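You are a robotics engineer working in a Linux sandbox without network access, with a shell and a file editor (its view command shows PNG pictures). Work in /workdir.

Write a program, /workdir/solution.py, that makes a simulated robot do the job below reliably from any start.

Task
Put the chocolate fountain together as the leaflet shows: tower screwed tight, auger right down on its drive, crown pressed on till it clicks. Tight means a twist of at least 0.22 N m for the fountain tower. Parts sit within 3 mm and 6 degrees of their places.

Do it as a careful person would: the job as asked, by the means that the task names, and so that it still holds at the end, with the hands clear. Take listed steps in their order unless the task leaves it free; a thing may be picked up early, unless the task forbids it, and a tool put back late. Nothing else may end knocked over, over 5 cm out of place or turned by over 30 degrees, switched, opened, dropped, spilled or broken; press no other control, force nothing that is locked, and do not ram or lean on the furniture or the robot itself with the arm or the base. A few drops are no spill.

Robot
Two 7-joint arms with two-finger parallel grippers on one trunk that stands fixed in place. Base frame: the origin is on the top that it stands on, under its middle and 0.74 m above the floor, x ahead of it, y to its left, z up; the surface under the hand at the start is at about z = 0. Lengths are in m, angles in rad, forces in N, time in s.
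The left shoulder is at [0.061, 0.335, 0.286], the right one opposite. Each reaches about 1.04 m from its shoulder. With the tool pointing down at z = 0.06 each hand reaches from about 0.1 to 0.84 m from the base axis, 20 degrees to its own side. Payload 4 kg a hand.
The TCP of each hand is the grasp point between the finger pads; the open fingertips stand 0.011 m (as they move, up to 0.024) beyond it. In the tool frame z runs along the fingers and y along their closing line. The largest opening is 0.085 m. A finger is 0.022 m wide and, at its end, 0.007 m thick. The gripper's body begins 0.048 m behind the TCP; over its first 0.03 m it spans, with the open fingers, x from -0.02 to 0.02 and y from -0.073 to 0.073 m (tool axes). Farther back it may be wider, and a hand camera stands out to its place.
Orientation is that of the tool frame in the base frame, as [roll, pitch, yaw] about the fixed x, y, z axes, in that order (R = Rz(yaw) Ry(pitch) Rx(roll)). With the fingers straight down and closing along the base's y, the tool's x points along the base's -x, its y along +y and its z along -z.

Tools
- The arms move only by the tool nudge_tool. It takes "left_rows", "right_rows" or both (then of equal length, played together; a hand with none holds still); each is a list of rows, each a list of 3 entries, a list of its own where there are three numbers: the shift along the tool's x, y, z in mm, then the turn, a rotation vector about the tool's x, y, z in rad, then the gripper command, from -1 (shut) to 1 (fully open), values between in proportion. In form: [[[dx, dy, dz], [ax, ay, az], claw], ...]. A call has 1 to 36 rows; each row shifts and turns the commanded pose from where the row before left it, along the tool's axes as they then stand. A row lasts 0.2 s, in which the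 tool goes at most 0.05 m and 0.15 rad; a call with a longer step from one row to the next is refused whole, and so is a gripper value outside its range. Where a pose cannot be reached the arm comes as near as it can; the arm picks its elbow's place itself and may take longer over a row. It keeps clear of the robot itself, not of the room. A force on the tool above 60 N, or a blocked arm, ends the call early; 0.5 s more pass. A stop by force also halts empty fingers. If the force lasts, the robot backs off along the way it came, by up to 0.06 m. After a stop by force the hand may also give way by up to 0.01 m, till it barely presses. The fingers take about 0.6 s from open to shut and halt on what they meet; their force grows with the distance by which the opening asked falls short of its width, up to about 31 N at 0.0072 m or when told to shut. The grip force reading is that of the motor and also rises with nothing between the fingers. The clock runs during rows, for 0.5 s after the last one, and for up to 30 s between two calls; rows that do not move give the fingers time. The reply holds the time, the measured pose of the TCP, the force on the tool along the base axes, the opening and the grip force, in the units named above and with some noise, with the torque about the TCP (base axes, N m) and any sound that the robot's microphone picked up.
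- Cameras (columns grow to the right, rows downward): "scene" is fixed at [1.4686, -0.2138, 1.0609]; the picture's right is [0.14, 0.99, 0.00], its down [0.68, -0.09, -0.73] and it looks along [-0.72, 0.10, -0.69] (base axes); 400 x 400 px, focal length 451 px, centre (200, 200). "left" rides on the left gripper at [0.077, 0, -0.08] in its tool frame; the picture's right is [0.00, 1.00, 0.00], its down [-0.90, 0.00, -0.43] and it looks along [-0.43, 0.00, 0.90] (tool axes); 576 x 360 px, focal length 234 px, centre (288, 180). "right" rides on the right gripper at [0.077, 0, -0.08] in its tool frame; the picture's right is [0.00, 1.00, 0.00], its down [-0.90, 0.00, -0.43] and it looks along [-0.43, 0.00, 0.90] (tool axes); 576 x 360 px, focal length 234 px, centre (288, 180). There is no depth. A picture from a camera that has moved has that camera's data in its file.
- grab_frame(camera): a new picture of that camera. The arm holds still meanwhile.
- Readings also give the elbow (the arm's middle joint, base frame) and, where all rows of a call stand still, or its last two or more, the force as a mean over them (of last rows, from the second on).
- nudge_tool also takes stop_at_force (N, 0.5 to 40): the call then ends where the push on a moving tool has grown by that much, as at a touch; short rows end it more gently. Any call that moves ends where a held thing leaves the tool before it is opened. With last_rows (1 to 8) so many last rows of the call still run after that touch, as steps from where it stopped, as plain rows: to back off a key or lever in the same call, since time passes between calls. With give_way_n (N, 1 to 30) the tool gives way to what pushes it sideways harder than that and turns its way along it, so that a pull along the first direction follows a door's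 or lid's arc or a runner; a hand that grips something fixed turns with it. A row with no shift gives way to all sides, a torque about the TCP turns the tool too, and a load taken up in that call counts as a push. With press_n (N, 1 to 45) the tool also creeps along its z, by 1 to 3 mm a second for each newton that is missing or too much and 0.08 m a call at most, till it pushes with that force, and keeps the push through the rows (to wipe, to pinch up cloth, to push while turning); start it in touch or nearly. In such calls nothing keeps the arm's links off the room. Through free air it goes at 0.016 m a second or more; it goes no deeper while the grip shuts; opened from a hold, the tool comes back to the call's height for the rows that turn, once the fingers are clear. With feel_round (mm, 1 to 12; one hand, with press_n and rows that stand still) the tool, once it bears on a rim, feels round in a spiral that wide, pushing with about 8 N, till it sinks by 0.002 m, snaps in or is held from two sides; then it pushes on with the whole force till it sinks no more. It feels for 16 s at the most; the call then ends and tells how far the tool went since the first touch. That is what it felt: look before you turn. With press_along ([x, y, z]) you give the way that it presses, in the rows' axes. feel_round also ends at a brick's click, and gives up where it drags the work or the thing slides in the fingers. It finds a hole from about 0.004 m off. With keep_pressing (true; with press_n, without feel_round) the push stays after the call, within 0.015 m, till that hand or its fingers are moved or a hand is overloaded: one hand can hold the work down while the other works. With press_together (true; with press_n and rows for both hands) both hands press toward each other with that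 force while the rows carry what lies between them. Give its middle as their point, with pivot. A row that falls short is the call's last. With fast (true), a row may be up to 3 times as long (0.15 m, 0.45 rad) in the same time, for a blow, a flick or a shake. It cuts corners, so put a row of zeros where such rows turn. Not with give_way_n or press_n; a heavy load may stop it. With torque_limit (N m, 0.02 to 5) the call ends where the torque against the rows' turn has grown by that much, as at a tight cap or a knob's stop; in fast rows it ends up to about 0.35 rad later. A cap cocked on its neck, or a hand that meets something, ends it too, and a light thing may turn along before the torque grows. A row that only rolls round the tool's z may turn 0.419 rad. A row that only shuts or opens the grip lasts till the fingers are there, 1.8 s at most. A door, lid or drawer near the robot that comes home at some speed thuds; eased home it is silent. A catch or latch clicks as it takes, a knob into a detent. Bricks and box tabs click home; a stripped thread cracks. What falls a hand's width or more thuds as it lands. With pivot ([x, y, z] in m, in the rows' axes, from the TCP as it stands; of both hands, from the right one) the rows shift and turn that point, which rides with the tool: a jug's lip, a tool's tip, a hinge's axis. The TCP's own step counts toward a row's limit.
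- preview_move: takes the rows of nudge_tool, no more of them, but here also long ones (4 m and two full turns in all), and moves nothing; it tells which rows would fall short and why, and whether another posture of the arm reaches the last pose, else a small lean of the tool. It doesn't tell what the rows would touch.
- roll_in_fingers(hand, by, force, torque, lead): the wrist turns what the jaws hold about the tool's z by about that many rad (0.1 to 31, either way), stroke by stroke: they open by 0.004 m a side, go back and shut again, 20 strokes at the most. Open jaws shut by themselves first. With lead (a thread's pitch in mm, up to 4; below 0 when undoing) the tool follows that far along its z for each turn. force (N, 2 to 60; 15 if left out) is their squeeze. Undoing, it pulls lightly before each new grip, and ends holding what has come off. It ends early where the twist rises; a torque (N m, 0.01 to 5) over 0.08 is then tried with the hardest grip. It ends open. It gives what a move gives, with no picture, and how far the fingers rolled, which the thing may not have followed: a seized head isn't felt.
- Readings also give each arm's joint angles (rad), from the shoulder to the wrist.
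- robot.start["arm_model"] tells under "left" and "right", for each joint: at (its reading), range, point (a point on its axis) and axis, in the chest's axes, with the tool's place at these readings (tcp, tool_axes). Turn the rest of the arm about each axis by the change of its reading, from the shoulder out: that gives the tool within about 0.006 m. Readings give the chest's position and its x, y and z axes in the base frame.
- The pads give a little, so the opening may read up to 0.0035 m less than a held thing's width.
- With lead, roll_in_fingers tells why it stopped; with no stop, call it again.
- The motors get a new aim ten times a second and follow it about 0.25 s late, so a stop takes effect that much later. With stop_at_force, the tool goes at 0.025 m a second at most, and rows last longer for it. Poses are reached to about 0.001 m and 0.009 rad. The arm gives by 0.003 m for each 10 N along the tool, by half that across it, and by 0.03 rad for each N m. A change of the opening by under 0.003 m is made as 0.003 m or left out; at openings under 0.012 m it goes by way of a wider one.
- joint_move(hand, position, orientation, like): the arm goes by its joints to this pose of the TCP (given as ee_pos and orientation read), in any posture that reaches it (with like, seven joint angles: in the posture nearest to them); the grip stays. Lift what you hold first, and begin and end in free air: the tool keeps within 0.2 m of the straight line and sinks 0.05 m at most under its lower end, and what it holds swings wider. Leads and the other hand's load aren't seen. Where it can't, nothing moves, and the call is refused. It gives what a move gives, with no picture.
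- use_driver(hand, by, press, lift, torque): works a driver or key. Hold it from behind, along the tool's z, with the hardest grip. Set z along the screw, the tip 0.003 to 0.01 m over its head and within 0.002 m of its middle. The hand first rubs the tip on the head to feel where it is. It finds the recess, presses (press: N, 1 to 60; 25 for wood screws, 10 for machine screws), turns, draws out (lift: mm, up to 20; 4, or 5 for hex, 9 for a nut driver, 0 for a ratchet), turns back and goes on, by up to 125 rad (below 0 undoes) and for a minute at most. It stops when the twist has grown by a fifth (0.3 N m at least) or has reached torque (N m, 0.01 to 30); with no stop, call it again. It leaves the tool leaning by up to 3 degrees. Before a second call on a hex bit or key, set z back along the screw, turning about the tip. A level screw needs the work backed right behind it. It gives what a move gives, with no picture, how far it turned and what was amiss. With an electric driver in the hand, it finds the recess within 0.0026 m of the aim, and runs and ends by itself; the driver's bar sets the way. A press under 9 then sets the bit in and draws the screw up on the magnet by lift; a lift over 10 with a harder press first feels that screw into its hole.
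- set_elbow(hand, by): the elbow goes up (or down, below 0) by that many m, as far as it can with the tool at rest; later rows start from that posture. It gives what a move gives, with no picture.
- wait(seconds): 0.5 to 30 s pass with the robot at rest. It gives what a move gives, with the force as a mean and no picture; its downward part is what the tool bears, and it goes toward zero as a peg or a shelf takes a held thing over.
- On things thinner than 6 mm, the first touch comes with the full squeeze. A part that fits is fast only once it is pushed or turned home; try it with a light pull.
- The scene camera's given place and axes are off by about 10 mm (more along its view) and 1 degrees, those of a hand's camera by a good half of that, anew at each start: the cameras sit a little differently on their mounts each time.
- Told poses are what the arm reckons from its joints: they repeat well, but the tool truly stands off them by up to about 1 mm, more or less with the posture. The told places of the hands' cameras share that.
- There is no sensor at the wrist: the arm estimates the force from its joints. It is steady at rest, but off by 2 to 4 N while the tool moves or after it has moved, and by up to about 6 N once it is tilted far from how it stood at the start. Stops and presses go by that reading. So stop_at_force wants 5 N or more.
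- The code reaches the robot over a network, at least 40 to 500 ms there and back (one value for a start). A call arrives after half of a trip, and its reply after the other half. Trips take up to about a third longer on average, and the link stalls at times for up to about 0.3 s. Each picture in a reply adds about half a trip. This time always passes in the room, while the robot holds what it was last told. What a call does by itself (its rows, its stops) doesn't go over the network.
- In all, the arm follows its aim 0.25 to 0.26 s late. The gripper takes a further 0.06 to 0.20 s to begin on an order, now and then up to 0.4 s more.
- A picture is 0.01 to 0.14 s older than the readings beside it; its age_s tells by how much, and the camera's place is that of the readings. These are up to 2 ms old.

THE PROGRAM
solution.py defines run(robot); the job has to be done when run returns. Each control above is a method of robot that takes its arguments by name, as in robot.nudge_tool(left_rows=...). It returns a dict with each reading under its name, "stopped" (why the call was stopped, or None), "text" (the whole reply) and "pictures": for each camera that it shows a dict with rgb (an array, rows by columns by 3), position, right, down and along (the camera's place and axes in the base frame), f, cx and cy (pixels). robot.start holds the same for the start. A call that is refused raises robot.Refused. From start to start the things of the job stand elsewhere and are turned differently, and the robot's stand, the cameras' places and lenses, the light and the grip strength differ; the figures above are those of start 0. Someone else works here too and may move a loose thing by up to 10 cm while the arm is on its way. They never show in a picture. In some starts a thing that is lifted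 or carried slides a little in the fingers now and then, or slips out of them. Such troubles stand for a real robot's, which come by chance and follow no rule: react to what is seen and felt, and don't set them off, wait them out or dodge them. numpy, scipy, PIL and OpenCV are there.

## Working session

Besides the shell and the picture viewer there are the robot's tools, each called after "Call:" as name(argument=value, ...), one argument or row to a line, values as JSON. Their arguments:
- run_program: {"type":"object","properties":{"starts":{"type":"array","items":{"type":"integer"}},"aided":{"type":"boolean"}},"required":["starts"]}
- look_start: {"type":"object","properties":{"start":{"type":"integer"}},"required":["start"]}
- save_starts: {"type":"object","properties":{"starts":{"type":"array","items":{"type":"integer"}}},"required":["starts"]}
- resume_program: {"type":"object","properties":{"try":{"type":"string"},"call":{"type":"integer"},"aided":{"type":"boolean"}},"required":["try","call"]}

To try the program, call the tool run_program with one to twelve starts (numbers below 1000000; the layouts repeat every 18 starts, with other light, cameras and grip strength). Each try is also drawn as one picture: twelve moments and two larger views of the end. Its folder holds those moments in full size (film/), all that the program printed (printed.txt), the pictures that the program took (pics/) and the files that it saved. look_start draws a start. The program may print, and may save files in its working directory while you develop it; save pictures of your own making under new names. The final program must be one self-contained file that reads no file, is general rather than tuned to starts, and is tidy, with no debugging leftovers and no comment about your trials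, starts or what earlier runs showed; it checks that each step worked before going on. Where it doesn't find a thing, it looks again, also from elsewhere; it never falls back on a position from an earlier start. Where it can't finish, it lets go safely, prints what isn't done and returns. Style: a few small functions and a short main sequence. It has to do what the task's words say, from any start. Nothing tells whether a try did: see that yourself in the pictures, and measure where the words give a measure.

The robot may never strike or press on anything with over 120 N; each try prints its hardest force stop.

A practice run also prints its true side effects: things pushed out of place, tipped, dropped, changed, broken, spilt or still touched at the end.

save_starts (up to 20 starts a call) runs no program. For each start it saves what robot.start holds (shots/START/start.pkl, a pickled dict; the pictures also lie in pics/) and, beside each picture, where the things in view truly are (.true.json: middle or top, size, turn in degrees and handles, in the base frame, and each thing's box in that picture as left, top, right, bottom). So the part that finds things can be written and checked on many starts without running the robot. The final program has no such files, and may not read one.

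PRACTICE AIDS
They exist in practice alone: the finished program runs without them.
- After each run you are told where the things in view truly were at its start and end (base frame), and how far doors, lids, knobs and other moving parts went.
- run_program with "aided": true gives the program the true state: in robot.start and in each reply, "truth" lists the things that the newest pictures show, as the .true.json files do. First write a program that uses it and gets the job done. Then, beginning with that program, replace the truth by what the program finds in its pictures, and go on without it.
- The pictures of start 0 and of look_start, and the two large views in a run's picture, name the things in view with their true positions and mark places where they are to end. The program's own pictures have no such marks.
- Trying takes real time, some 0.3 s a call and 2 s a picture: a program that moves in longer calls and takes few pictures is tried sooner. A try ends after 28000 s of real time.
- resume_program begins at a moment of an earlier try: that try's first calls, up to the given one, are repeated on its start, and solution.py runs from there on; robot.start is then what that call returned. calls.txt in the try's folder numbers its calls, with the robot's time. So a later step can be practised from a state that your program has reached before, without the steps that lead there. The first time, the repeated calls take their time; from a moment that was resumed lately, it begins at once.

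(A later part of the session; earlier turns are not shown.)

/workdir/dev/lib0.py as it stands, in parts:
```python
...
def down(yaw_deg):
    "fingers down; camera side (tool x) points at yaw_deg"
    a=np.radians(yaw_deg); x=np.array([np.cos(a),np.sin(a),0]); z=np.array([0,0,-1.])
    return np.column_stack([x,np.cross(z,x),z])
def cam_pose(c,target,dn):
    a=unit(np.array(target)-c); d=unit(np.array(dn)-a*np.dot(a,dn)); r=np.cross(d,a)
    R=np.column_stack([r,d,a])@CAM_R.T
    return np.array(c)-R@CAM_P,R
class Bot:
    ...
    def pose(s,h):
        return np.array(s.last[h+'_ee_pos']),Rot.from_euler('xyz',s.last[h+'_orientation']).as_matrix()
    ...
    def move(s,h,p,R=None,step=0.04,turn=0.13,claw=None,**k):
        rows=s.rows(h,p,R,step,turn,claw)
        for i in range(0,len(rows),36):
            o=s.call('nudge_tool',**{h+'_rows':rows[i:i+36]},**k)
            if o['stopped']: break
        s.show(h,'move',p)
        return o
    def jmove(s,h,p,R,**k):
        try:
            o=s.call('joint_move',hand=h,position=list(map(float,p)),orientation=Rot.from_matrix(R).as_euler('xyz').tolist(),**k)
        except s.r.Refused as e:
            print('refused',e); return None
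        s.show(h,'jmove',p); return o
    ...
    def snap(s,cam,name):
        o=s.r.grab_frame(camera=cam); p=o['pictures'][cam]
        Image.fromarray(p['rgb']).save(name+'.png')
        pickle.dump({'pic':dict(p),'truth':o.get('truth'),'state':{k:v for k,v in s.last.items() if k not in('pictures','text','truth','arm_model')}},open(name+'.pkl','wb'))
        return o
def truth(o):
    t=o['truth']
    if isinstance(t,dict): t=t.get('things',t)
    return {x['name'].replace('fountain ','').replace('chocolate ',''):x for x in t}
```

Call:
run_program(
  starts=[0],
  aided=true,
)

```text
start 0: the program ran to its end; ended at 18 s after 11 calls; force stops 0; side effects: none; picture: runs/002_start0/film.png
truly, at the start (base frame, m): chocolate fountain base middle [0.433, -0.094, 0.051], turned 127.0 degrees; fountain basin middle [0.697, -0.305, 0.029], turned 166.0 degrees; fountain auger middle [0.11, 0.093, 0.093], turned 143.0 degrees; large fountain tier middle [0.363, 0.113, 0.027], turned 163.0 degrees; medium fountain tier middle [0.23, 0.248, 0.024], turned -90.0 degrees; small fountain tier middle [0.244, -0.025, 0.023], turned 71.0 degrees; fountain tower middle [0.181, 0.047, 0.088], turned 143.0 degrees; fountain crown middle [0.197, 0.115, 0.023], turned 143.0 degrees; basin board middle [0.64, -0.288, 0.004], turned 131.0 degrees; fountain parts board middle [0.245, 0.099, 0.011], turned 143.0 degrees; fountain leaflet middle [0.467, -0.501, 0.133], turned 142.0 degrees
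truly, at the end (base frame, m): chocolate fountain base middle [0.433, -0.094, 0.051], turned 127.0 degrees; fountain basin middle [0.697, -0.305, 0.029], turned 166.0 degrees; fountain auger middle [0.11, 0.093, 0.093], turned 143.0 degrees; large fountain tier middle [0.363, 0.113, 0.027], turned 163.0 degrees; medium fountain tier middle [0.23, 0.248, 0.024], turned -90.0 degrees; small fountain tier middle [0.244, -0.025, 0.023], turned 71.0 degrees; fountain tower middle [0.181, 0.047, 0.088], turned 143.0 degrees; fountain crown middle [0.197, 0.115, 0.023], turned 143.0 degrees; fountain leaflet middle [0.467, -0.501, 0.133], turned 142.0 degrees; basin board middle [0.64, -0.288, 0.004], turned 131.0 degrees; fountain parts board middle [0.245, 0.099, 0.011], turned 143.0 degrees
asin', 'centre': [0.697, -0.305, 0.029], 'size': [0.188, 0.183, 0.041], 'yaw': 166.0, 'tilt': 0, 'foot_top_z': [0.008, 0.049]}, {'name': 'fountain auger', 'centre': [0.11, 0.093, 0.093], 'size': [0.021, 0.021, 0.17], 'yaw': 143.0, 'tilt': 0, 'foot_top_z': [0.008, 0.178]}, {'name': 'large fountain tier', 'centre': [0.363, 0.113, 0.027], 'size': [0.13, 0.124, 0.037], 'yaw': 163.0, 'tilt': 0, 'foot_top_z': [0.008, 0.045]}, {'
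move r t=0.8 (1.6s) p=[440.9, -131.0, 349.3] err=[0.1, -0.2, 0.3] F=[1.1, 1.4, -0.8] T=[-0.21, 0.18, 0.03] op=0.0851 ff=0.0  
clock: 0.8
left_ee_pos: [0.4058, 0.2154, 0.362]
left_orientation: [-3.141, 0.0, 3.141]
left_contact_force: [-0.1, -0.2, -0.1]
left_torque: [0.02, -0.01, 0.0]
left_opening: 0.0851
left_finger_force: 0.1
left_joint angles: [0.138, 0.131, -0.208, 1.543, 0.028, 1.471, 2.794]
left_elbow: [0.1139, 0.328, 0.703]
right_ee_pos: [0.4409, -0.131, 0.3493]
right_orientation: [3.141, 0.002, -3.141]
right_contact_force: [1.1, 1.4, -0.8]
right_torque: [-0.21, 0.18, 0.03]
right_opening: 0.0851
right_finger_force: 0.0
right_joint angles: [-0.003, 0.36, -0.714, 1.372, 0.234, 1.494, 2.445]
right_elbow: [0.204, -0.3369, 0.681]
right joints allow a turn about the tool's z of: [5.76, -1.222]
chest position: [-0.0002, -0.0001, 0.2858]
chest axes: [[1.0, 0.0, 0.0], [0.0, 1.0, 0.0], [0.0, 0.0, 1.0]]
dict_keys(['stopped', 'text', 'clock', 'left_ee_pos', 'left_orientation', 'left_contact_force', 'left_torque', 'left_opening', 'left_finger_force', 'left_joint angles', 'left_elbow', 'right_ee_pos', 'right_orientation', 'right_contact_force', 'right_torque', 'right_opening', 'right_finger_force', 'right_joint angles', 'right_elbow', "right joints allow a turn about the tool's z of", 'chest position', 'chest axes', 'truth', 'pictures']) dict_keys([])
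jmove r t=5.7 (5.7s) p=[562.6, -378.4, 255.2] err=[-0.3, -0.1, -0.7] F=[3.2, 1.0, 0.4] T=[-0.2, 0.6, -0.14] op=0.0851 ff=0.1  
jmove r t=7.8 (1.7s) p=[587.2, -510.0, 241.8] err=[0.0, -0.4, 0.1] F=[1.8, -0.3, -0.6] T=[-0.03, 0.39, -0.1] op=0.0851 ff=0.1  
jmove r t=10.8 (3.1s) p=[429.7, -386.2, 241.8] err=[0.1, 0.2, 0.1] F=[1.7, -0.2, -1.0] T=[-0.04, 0.32, -0.05] op=0.0851 ff=0.0  
jmove r t=14.0 (2.9s) p=[612.1, -478.3, 187.2] err=[0.1, -0.5, -0.5] F=[2.6, 0.9, 0.8] T=[-0.09, 0.46, -0.1] op=0.0851 ff=0.1  
jmove r t=17.1 (3.2s) p=[454.5, -354.1, 187.6] err=[0.1, 0.6, -0.1] F=[1.9, -0.3, -0.5] T=[0.06, 0.32, -0.18] op=0.0851 ff=0.0  
taken
dict_keys(['stopped', 'text', 'taken', 'truth', 'pictures'])
```

```bash
cd /workdir; ls -R runs/002_start0 | head -50; head -c 700 runs/002_start0/printed.txt; cat runs/002_start0/calls.txt | cut -c1-200; cat > dev/mont.py <<'EOF'
import sys
from PIL import Image, ImageDraw
out=sys.argv[1]; cols=int(sys.argv[2]); sc=float(sys.argv[3]); fs=sys.argv[4:]
ims=[Image.open(f).convert('RGB') for f in fs]
ims=[i.resize((int(i.width*sc),int(i.height*sc)),Image.LANCZOS) for i in ims]
w=max(i.width for i in ims); h=max(i.height for i in ims)
W=Image.new('RGB',(w*cols,h*((len(ims)+cols-1)//cols)))
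for k,i in enumerate(ims):
    ImageDraw.Draw(i).text((3,3),fs[k].split('/')[-1][:-4],fill=(255,255,0))
    W.paste(i,((k%cols)*w,(k//cols)*h))
W.save(out)
EOF
python3 dev/mont.py v/a.png 2 1.7 $(find runs/002_start0 -name 'leaf*.png' | sort)
```

```text
runs/002_start0:
calls.txt
film
film.png
leaf0.pkl
leaf0.png
leaf1.pkl
leaf1.png
leaf2.pkl
leaf2.png
leaf3.pkl
leaf3.png
leaf4.pkl
leaf4.png
pics
printed.txt
solution.py

runs/002_start0/film:
00_0s.png
01_0s.png
02_6s.png
03_6s.png
04_6s.png
05_11s.png
06_11s.png
07_17s.png
08_17s.png
09_17s.png
10_18s.png
11_18s.png

runs/002_start0/pics:
000_left.json
000_left.png
000_right.json
000_right.png
000_scene.json
000_scene.png
004_right.json
004_right.png
006_right.json
006_right.png
009_right.json
009_right.png
011_right.json
011_right.png
014_right.json
014_right.png
/workdir/runs/002_start0 ['.link', 'solution.py', 'printed.txt', 'pics']
[{'name': 'chocolate fountain base', 'centre': [0.433, -0.094, 0.051], 'size': [0.15, 0.15, 0.101], 'yaw': 127.0, 'tilt': 0, 'foot_top_z': [0.0, 0.101]}, {'name': 'fountain basin', 'centre': [0.697, -0.305, 0.029], 'size': [0.188, 0.183, 0.041], 'yaw': 166.0, 'tilt': 0, 'foot_top_z': [0.008, 0.049]}, {'name': 'fountain auger', 'centre': [0.11, 0.093, 0.093], 'size': [0.021, 0.021, 0.17], 'yaw': 143.0, 'tilt': 0, 'foot_top_z': [0.008, 0.178]}, {'name': 'large fountain tier', 'centre': [0.363, 0.113, 0.027], 'size': [0.13, 0.124, 0.037], 'yaw': 163.0, 'tilt': 0, 'foot_top_z': [0.008, 0.045]}, {'
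move r t=0.8 (1.6s) p=[4401 0.8 s nudge_tool
2 5.7 s joint_move
3 6.0 s grab_frame
4 7.8 s joint_move
5 8.0 s grab_frame
6 10.8 s joint_move
7 11.0 s grab_frame
8 14.0 s joint_move
9 14.2 s grab_frame
10 17.1 s joint_move
11 17.3 s grab_frame
```

View /workdir/v/a.png

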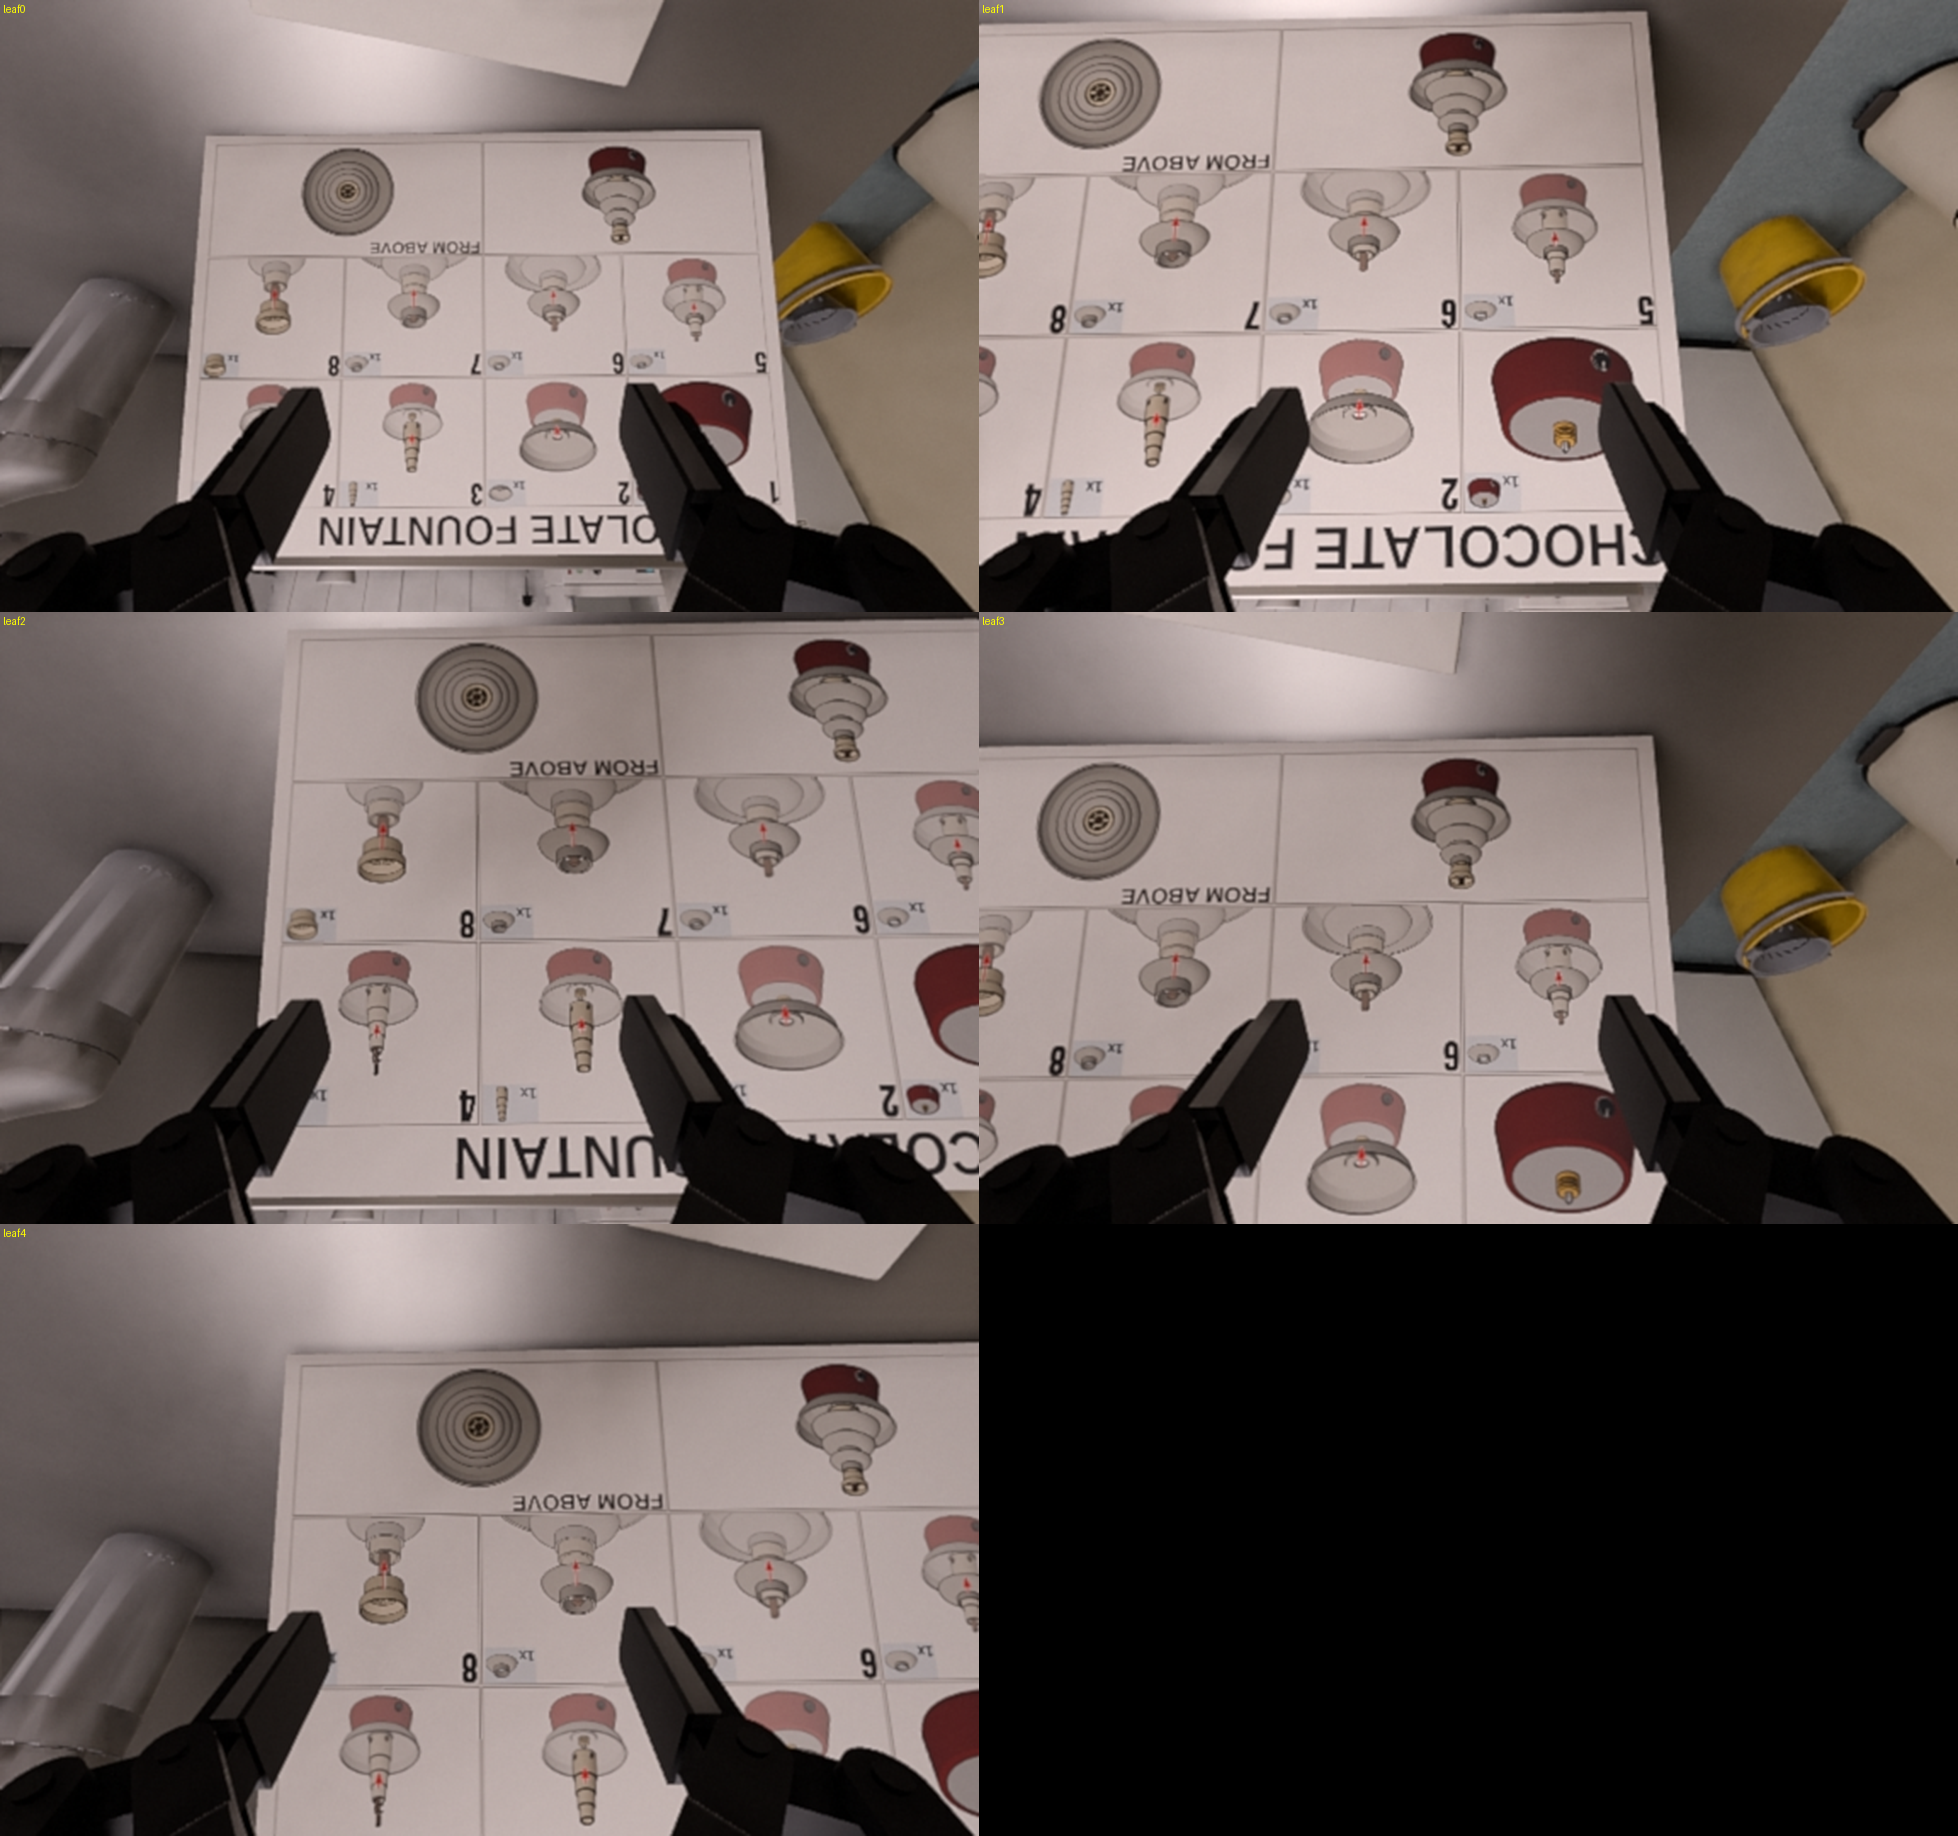

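```bash
cd /workdir; cat > dev/e2.py <<'EOF'
def look(b,h,name,t,az,el,dist,flip=False):
    d=np.array([np.cos(np.radians(az))*np.cos(np.radians(el)),np.sin(np.radians(az))*np.cos(np.radians(el)),np.sin(np.radians(el))])
    hor=np.array([np.cos(np.radians(az)),np.sin(np.radians(az)),0])
    dn=-hor+np.array([0,0,1.])*np.cos(np.radians(el))
    if flip: dn=-dn
    p,R=cam_pose(np.array(t)+d*dist,t,dn)
    q,Rq=b.pose(h)
    if q[2]<0.25: b.move(h,[q[0],q[1],0.25])
    if b.jmove(h,[p[0],p[1],max(p[2],0.25)],R):
        b.move(h,p,R)
        b.snap(h,name)
def run(robot):
    b=Bot(robot)
    T=truth(robot.start)
    def top(n,dz=0): return np.array([*T[n]['centre'][:2],T[n]['foot_top_z'][1]+dz])
    b.jmove('left',[0.35,0.45,0.35],down(180))
    look(b,'right','base_a',top('base',-0.01),180,64,0.14)
    look(b,'right','base_b',top('base',-0.01),200,88,0.14)
    look(b,'right','base_c',top('base',-0.01),-60,20,0.14,True) 
    look(b,'right','basin_a',top('basin',-0.03),180,64,0.17)
    look(b,'right','basin_b',top('basin',-0.03),180,88,0.19)
    look(b,'right','basin_c',top('basin',-0.02),150,35,0.24,True)
    look(b,'right','small_a',top('small tier',-0.01),-60,64,0.14)
    look(b,'right','small_b',top('small tier',-0.01),-90,30,0.14,True)
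    look(b,'right','tower_c',top('tower',-0.08),-90,20,0.18,True)
    b.move('right',b.pose('right')[0]+[0,-0.05,0.2])
    b.jmove('right',[0.45,-0.3,0.35],down(180))
    look(b,'left','large_a',top('large tier',-0.01),180,64,0.15)
    look(b,'left','large_c',top('large tier',-0.01),30,20,0.17,True)
    look(b,'left','med_c',top('medium tier',-0.01),60,20,0.15,True)
    look(b,'left','crown_a',top('crown',-0.0),10,80,0.14)
    look(b,'left','crown_c',top('crown',-0.01),35,30,0.16,True)
    look(b,'left','tower_a',top('tower',-0.0),20,88,0.14)
    look(b,'left','auger_a',top('auger',-0.0),20,85,0.14)
    look(b,'left','auger_c',top('auger',-0.08),70,20,0.17,True)
EOF
cat dev/lib0.py dev/e2.py > solution.py
```

```text
(no output)
```

Call:
run_program(
  starts=[3],
  aided=true,
)

```text
start 3: the program ran to its end; ended at 137 s after 59 calls; force stops 4, the hardest at 84 N; side effects: none; picture: runs/003_start3/film.png
truly, at the start (base frame, m): chocolate fountain base middle [0.455, -0.093, 0.051], turned 112.0 degrees; fountain basin middle [0.702, -0.314, 0.029], turned -32.0 degrees; fountain auger middle [0.109, 0.097, 0.093], turned 142.0 degrees; large fountain tier middle [0.329, 0.097, 0.027], turned 142.0 degrees; medium fountain tier middle [0.227, 0.23, 0.025], turned 124.0 degrees; small fountain tier middle [0.264, -0.013, 0.023], turned 142.0 degrees; fountain tower middle [0.178, 0.048, 0.088], turned 142.0 degrees; fountain crown middle [0.196, 0.115, 0.023], turned 142.0 degrees; fountain leaflet middle [0.434, -0.435, 0.133], turned 135.0 degrees; basin board middle [0.656, -0.294, 0.004], turned 145.0 degrees; fountain parts board middle [0.244, 0.098, 0.011], turned 142.0 degrees
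truly, at the end (base frame, m): chocolate fountain base middle [0.455, -0.093, 0.051], turned 112.0 degrees; fountain basin middle [0.721, -0.309, 0.029], turned -34.0 degrees; fountain auger middle [0.109, 0.097, 0.093], turned 142.0 degrees; large fountain tier middle [0.329, 0.097, 0.027], turned 142.0 degrees; medium fountain tier middle [0.227, 0.23, 0.025], turned 124.0 degrees; small fountain tier middle [0.264, -0.013, 0.023], turned 142.0 degrees; fountain tower middle [0.178, 0.048, 0.088], turned 142.0 degrees; fountain crown middle [0.196, 0.115, 0.023], turned 142.0 degrees; fountain parts board middle [0.244, 0.098, 0.011], turned 142.0 degrees; fountain leaflet middle [0.435, -0.432, 0.133], turned 135.0 degrees; basin board middle [0.656, -0.294, 0.004], turned 145.0 degrees
, 1.7] F=[-2.6, -0.2, 1.9] T=[-0.1, -0.03, 0.21] op=0.0853 ff=0.1  
jmove l t=87.6 (3.5s) p=[254.2, 276.6, 249.8] err=[0.2, -0.2, -0.2] F=[-0.9, 0.1, 1.5] T=[-0.05, 0.11, 0.38] op=0.0853 ff=0.0  
move l t=89.7 (3.6s) p=[251.9, 274.5, 55.3] err=[-2.1, -2.3, 42.0] F=[-2.4, -1.7, 1.7] T=[-0.14, 0.16, 0.26] op=0.0853 ff=0.0 stopped in row 6 (left hand): the force on the tool passed its limit at 84 N (the readings are from after the stop); the commanded pose is now the measured one 
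move l t=92.3 (2.6s) p=[255.9, 281.3, 250.9] err=[4.0, 6.8, 0.9] F=[-0.9, 0.5, 0.5] T=[-0.05, 0.22, 0.31] op=0.0853 ff=0.0  
jmove l t=100.6 (9.3s) p=[167.8, 110.2, 249.9] err=[-0.1, 0.2, -0.1] F=[-1.2, 0.0, 0.5] T=[-0.23, -0.13, -0.03] op=0.0853 ff=0.0  
move l t=102.5 (3.7s) p=[174.7, 102.5, 134.2] err=[6.8, -7.5, 56.0] F=[-1.2, 1.5, 2.7] T=[-0.54, -0.04, 0.09] op=0.0853 ff=0.1 stopped in row 5 (left hand): the force on the tool passed its limit at 63 N (the readings are from after the stop); the commanded pose is now the measured one 
move l t=104.5 (3.6s) p=[175.1, 101.3, 249.6] err=[0.4, -1.2, -0.4] F=[0.6, 0.7, 1.3] T=[-0.25, 0.35, 0.01] op=0.0853 ff=0.0  
jmove l t=112.3 (8.7s) p=[249.0, 152.0, 249.6] err=[-0.2, -0.2, -0.4] F=[-2.7, 0.5, 1.4] T=[-0.14, -0.01, 0.46] op=0.0853 ff=0.1  
move l t=114.6 (4.2s) p=[250.1, 153.7, 52.8] err=[0.9, 1.5, 27.9] F=[-2.4, 1.0, 2.6] T=[-0.18, 0.13, 0.58] op=0.0853 ff=0.0 stopped in row 6 (left hand): the force on the tool passed its limit at 65 N (the readings are from after the stop); the commanded pose is now the measured one 
move l t=117.2 (3.8s) p=[250.6, 154.3, 250.3] err=[0.5, 0.6, 0.3] F=[-1.7, -1.0, 1.1] T=[-0.16, -0.1, 0.06] op=0.0853 ff=0.0  
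jmove l t=128.5 (12.5s) p=[146.1, 36.7, 250.7] err=[-0.0, 0.3, 0.7] F=[-0.8, 0.9, -0.6] T=[-0.19, -0.01, 0.15] op=0.0853 ff=0.1  
move l t=129.7 (2.0s) p=[146.8, 36.3, 203.0] err=[0.7, -0.1, -0.9] F=[0.5, 0.3, 1.2] T=[-0.09, 0.2, 0.14] op=0.0853 ff=0.0  
move l t=131.5 (1.7s) p=[146.1, 36.7, 249.8] err=[-0.7, 0.4, -0.2] F=[-0.6, 0.6, 0.0] T=[-0.34, -0.02, 0.1] op=0.0853 ff=0.1  
jmove l t=133.4 (2.3s) p=[78.3, 86.3, 250.0] err=[-0.7, 0.2, 0.0] F=[-2.0, 1.2, 1.2] T=[-0.39, -0.08, 0.17] op=0.0853 ff=0.1  
move l t=134.4 (1.1s) p=[79.4, 85.6, 216.3] err=[0.4, -0.5, 0.7] F=[-0.9, -0.4, 1.1] T=[0.0, -0.08, 0.18] op=0.0853 ff=0.0  
move l t=136.1 (1.5s) p=[79.5, 86.1, 249.7] err=[0.1, 0.5, -0.3] F=[0.9, 0.4, 0.1] T=[-0.26, 0.16, 0.19] op=0.0853 ff=0.1  
refused it found no way there; nothing moved
```

```bash
cd /workdir; cut -c1-60,120-260 runs/003_start3/printed.txt | grep -e stopped -e refused | cut -c1-150; ls runs/003_start3/*.png; cd runs/003_start3; python3 ../../dev/mont.py ../../v/a.png 3 1.15 base_*.png basin_*.png small_*.png tower_c.png large_*.png med_*.png crown*.png tower_a.png auger*.png 2>&1 | tail -1
```

```text
move r t=22.1 (4.8s) p=[485.9, -134.3, 98.1] err=[8.6, -2.7,f=0.1 stopped in row 5 (right hand): the arm was blocked (upper arm on something outside);
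refused it found no way there; nothing moved
refused it found no way there; nothing moved
refused it found no way there; nothing moved
move l t=82.2 (3.4s) p=[389.1, 132.3, 58.5] err=[-2.9, -1.1,f=0.0 stopped in row 6 (left hand): the force on the tool passed its limit at 66 N (the re
move l t=89.7 (3.6s) p=[251.9, 274.5, 55.3] err=[-2.1, -2.3,ff=0.0 stopped in row 6 (left hand): the force on the tool passed its limit at 84 N (the r
move l t=102.5 (3.7s) p=[174.7, 102.5, 134.2] err=[6.8, -7.5 ff=0.1 stopped in row 5 (left hand): the force on the tool passed its limit at 63 N (the 
move l t=114.6 (4.2s) p=[250.1, 153.7, 52.8] err=[0.9, 1.5, =0.0 stopped in row 6 (left hand): the force on the tool passed its limit at 65 N (the rea
refused it found no way there; nothing moved
runs/003_start3/auger_a.png
runs/003_start3/base_a.png
runs/003_start3/base_b.png
runs/003_start3/base_c.png
runs/003_start3/basin_a.png
runs/003_start3/basin_c.png
runs/003_start3/crown_a.png
runs/003_start3/crown_c.png
runs/003_start3/film.png
runs/003_start3/large_a.png
runs/003_start3/large_c.png
runs/003_start3/med_c.png
runs/003_start3/small_a.png
runs/003_start3/tower_a.png
FileNotFoundError: [Errno 2] No such file or directory: 'tower_c.png'
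```

View /workdir/v/a.png

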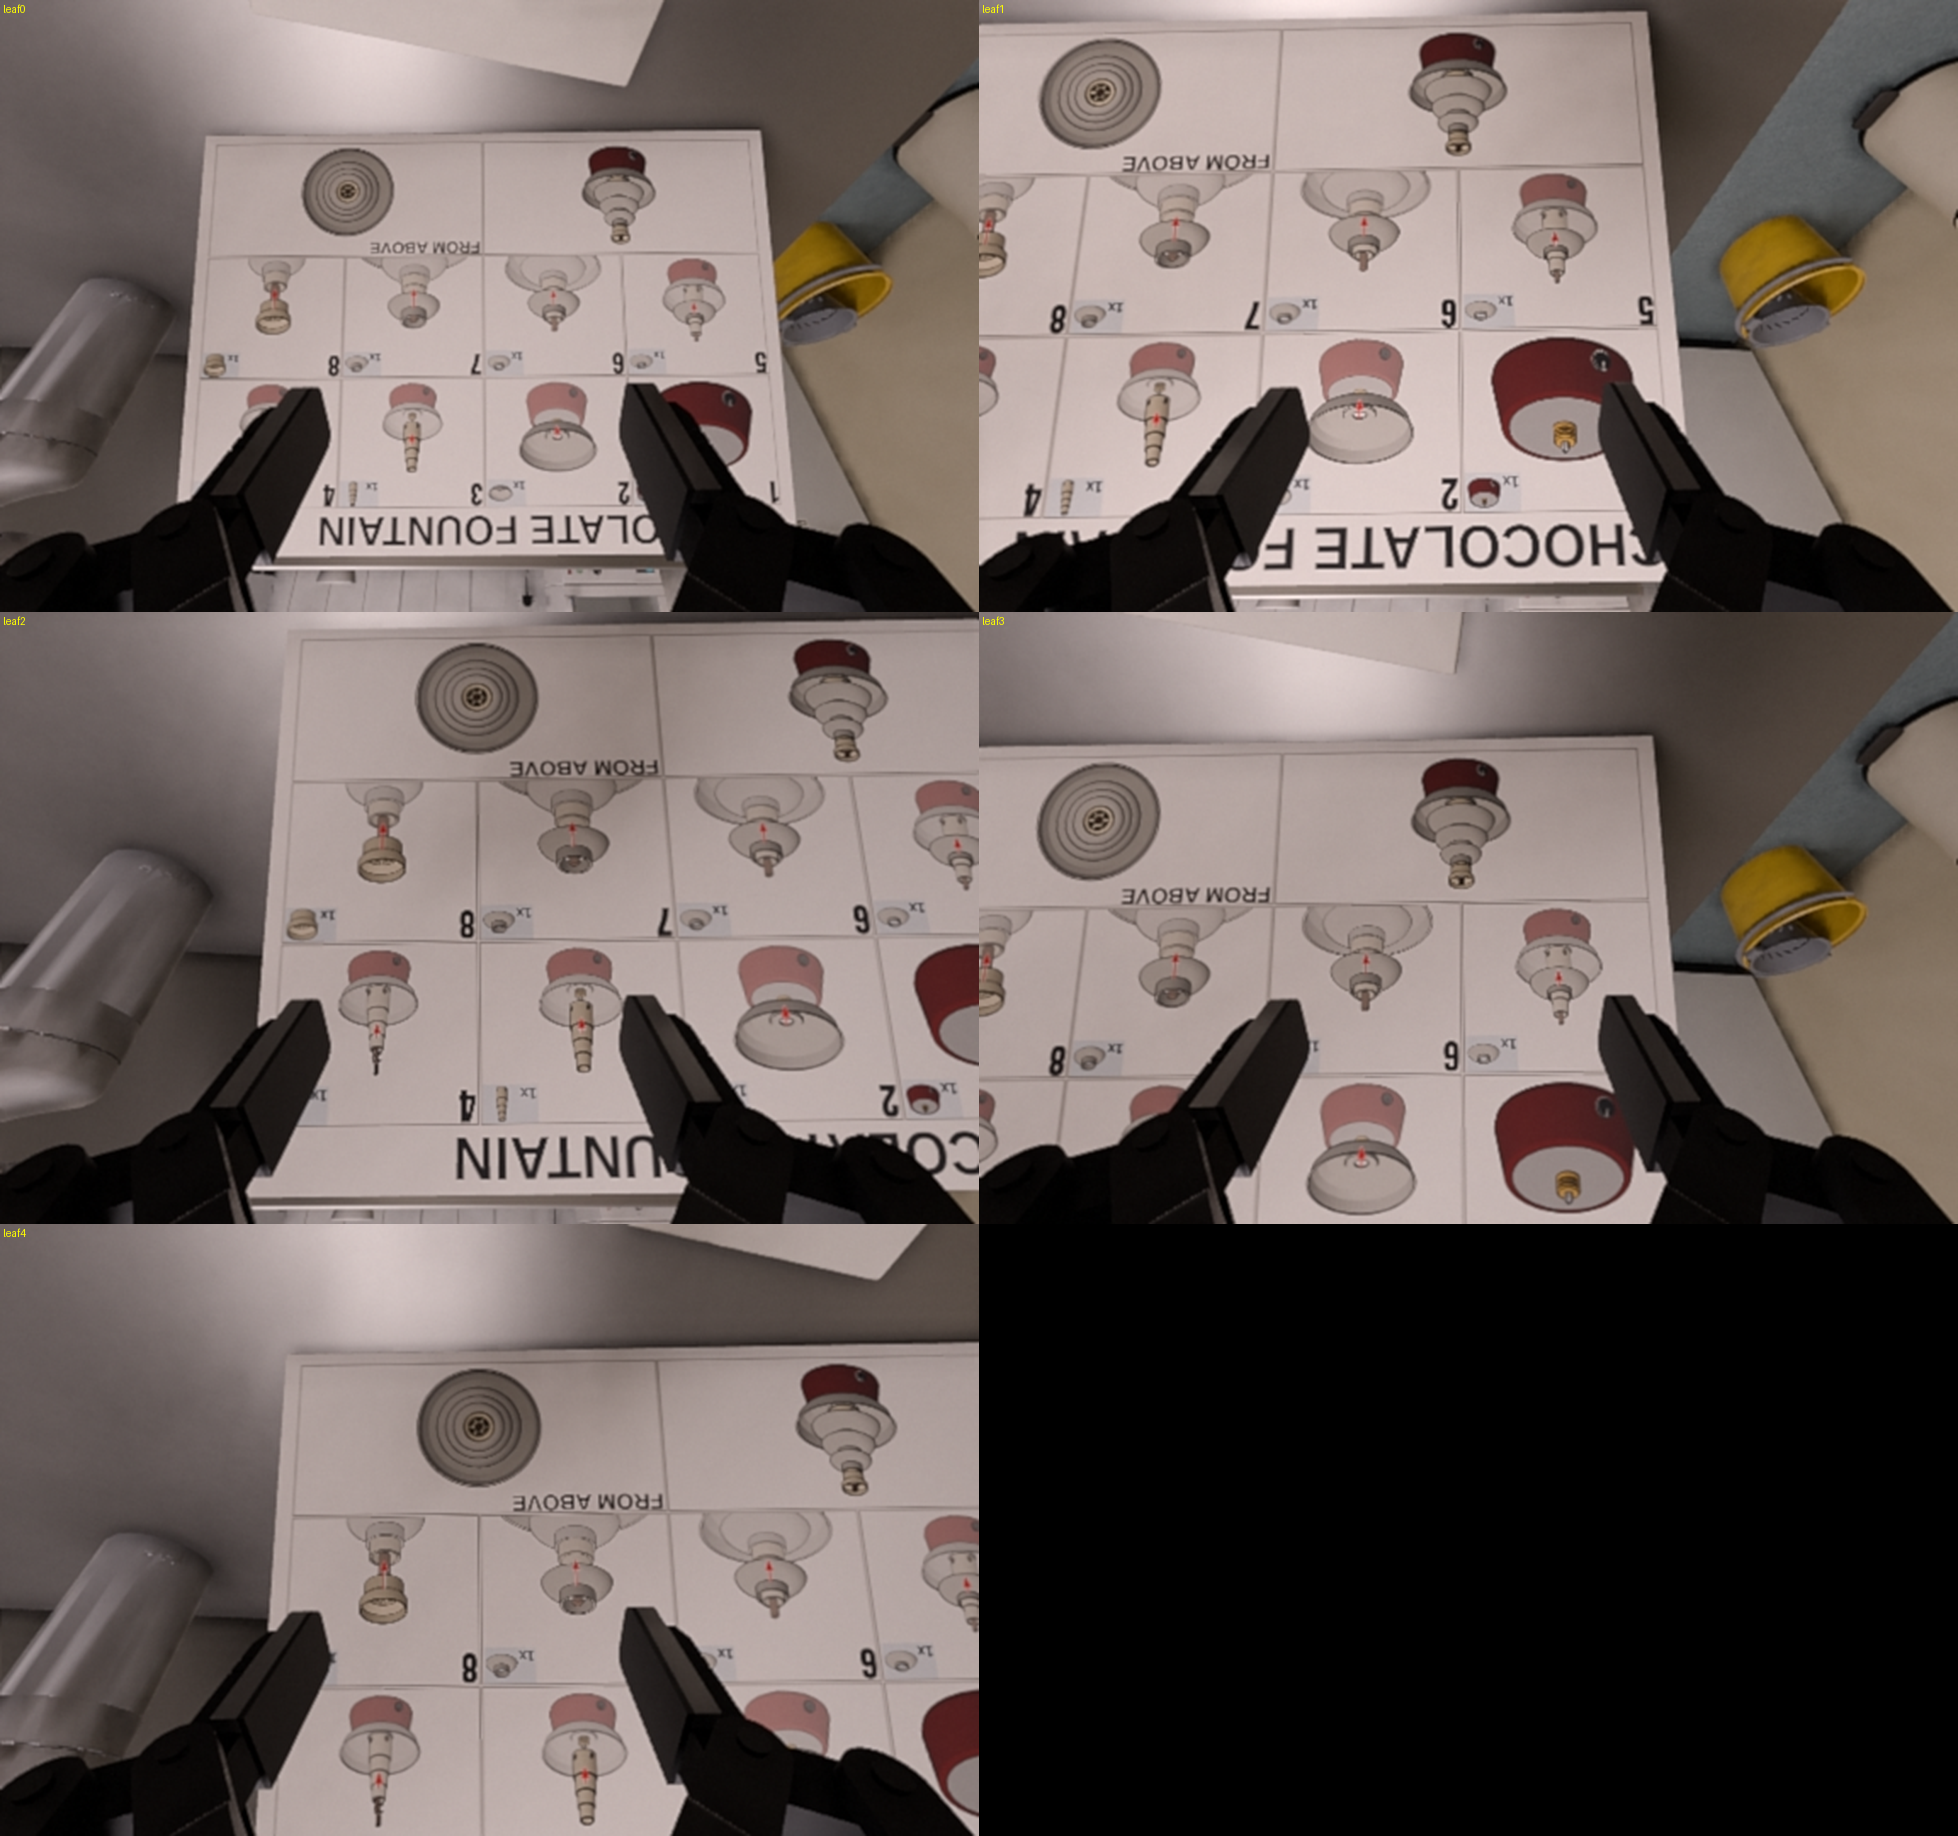

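```bash
cd /workdir/runs/003_start3; python3 ../../dev/mont.py ../../v/a.png 3 1.15 base_*.png basin_*.png small_*.png large_*.png med_*.png crown_c.png tower_a.png auger*.png
```

```text
(no output)
```

View /workdir/v/a.png

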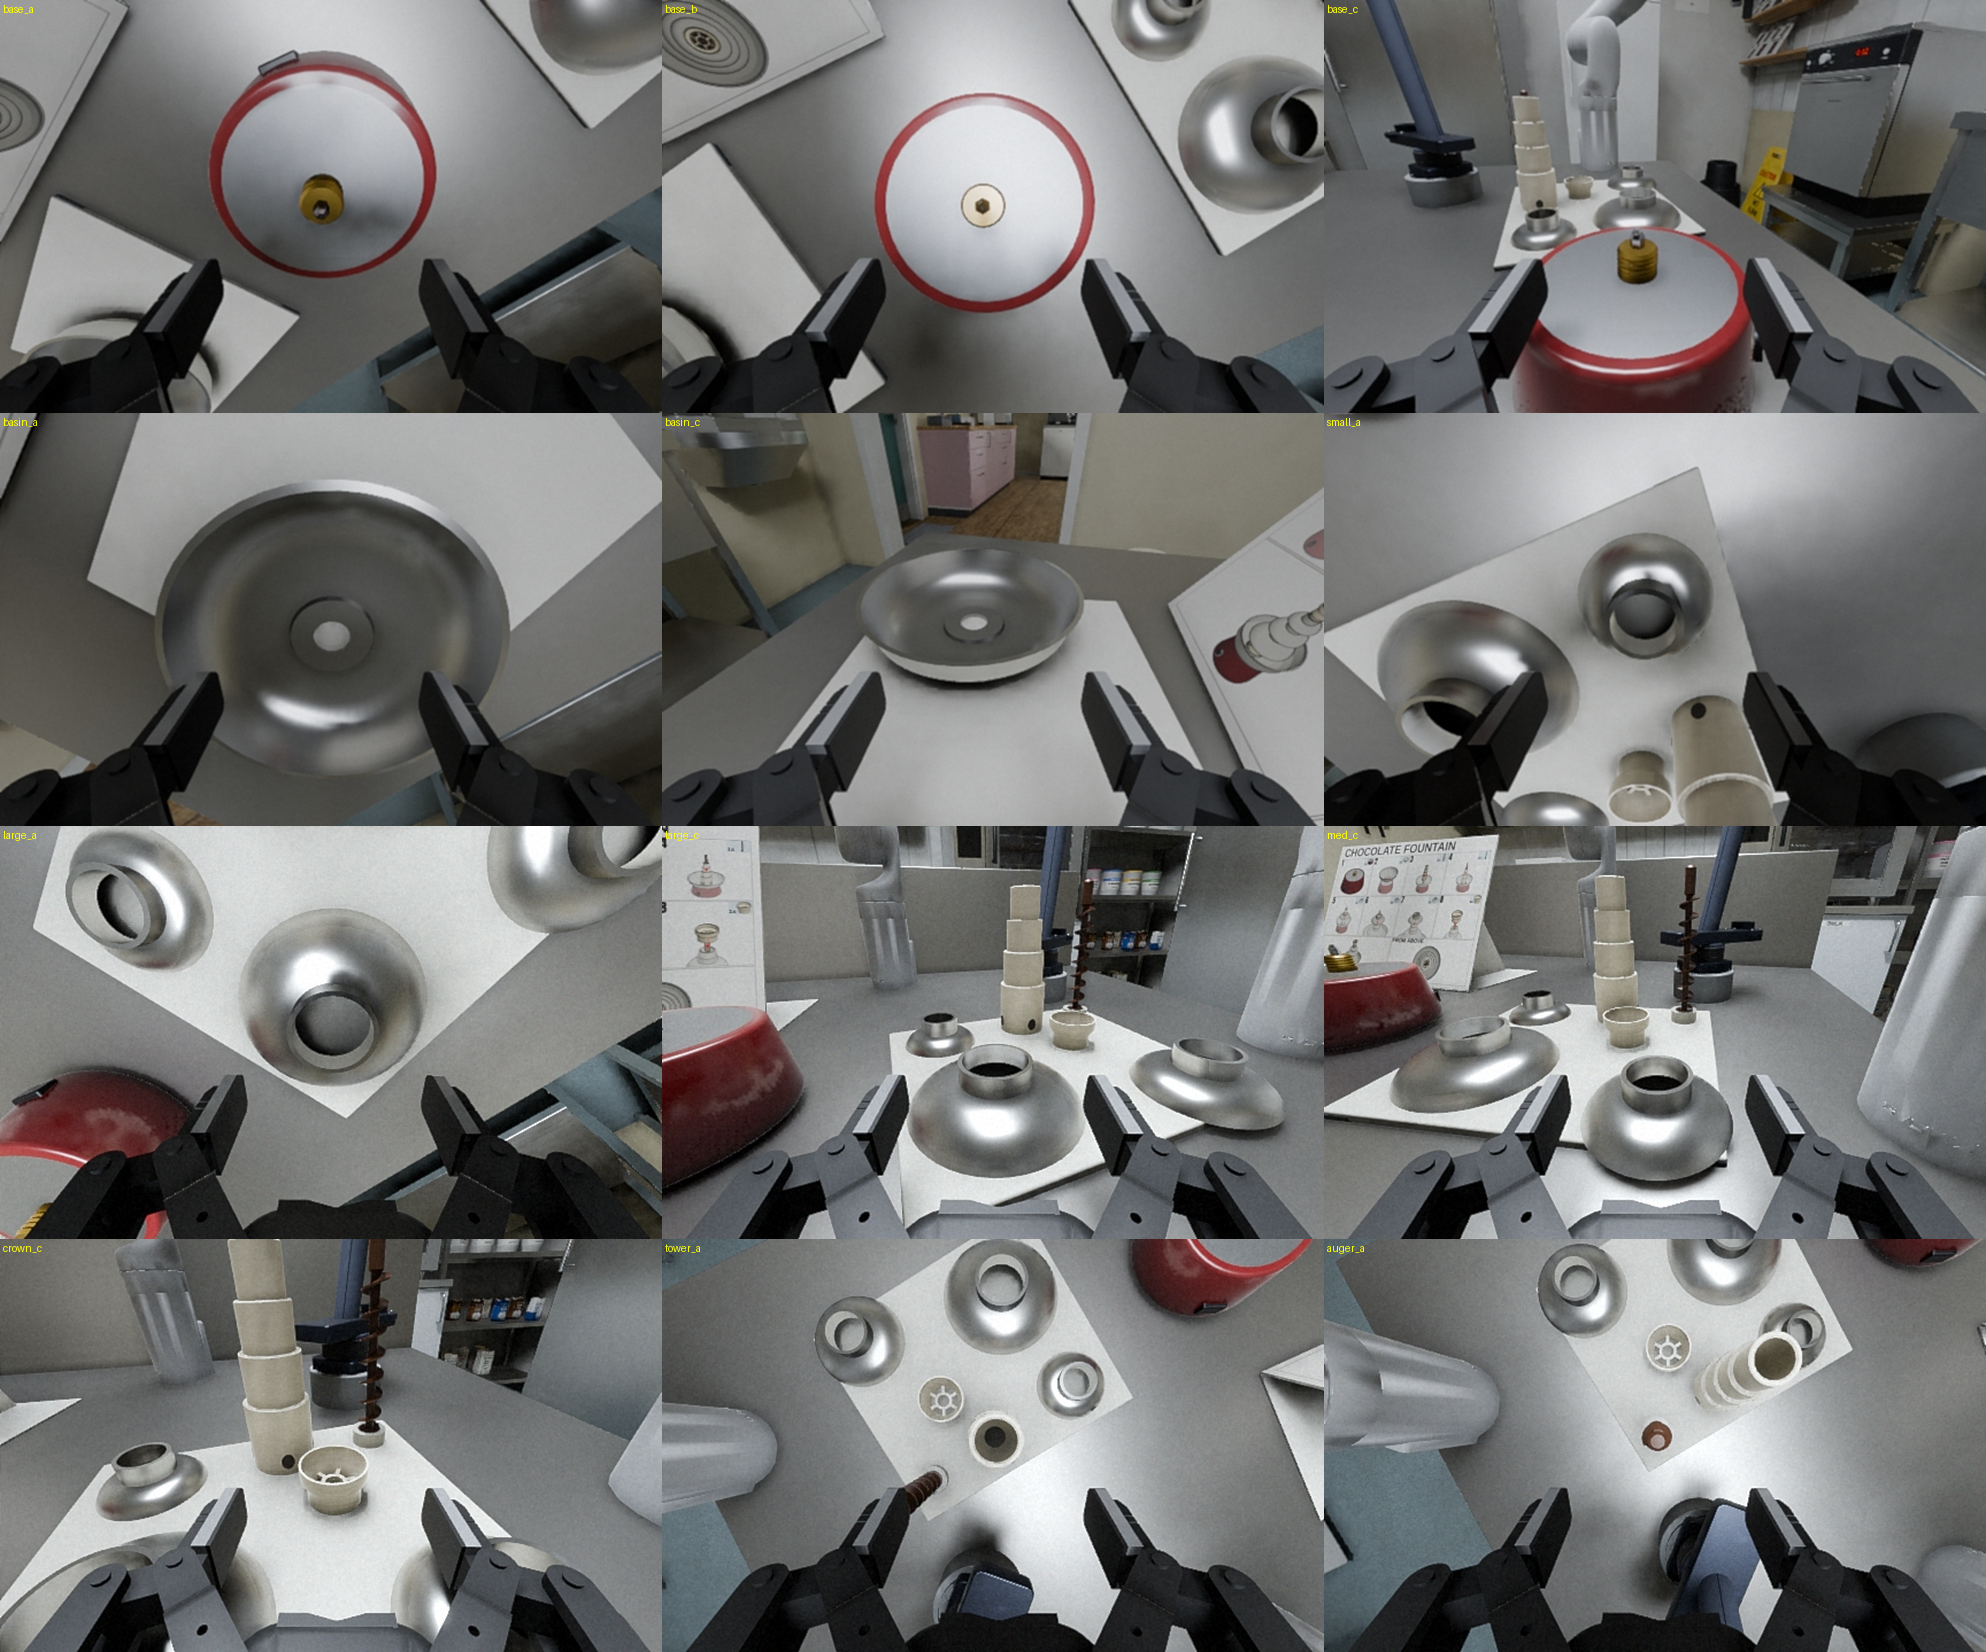

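```bash
cd /workdir; cat > dev/crop.py <<'EOF'
import sys
from PIL import Image, ImageDraw
# out cols size  file:x:y:half ...
out=sys.argv[1]; cols=int(sys.argv[2]); S=int(sys.argv[3]); specs=sys.argv[4:]
W=Image.new('RGB',(S*cols,S*((len(specs)+cols-1)//cols)))
for k,s in enumerate(specs):
    f,x,y,h=s.split(':'); x,y,h=int(x),int(y),int(h)
    im=Image.open(f).convert('RGB').crop((x-h,y-h,x+h,y+h)).resize((S,S),Image.BICUBIC)
    ImageDraw.Draw(im).text((3,3),s.split('/')[-1],fill=(255,255,0))
    W.paste(im,((k%cols)*S,(k//cols)*S))
W.save(out)
EOF
cd runs/003_start3; python3 ../../dev/crop.py ../../v/a.png 3 520 base_c.png:272:222:32 base_b.png:279:179:32 basin_a.png:288:193:50 crown_c.png:290:205:45 tower_a.png:265:155:50 large_c.png:345:115:80 large_c.png:290:245:85 crown_c.png:322:90:95 basin_c.png:270:175:105
```

```text
(no output)
```

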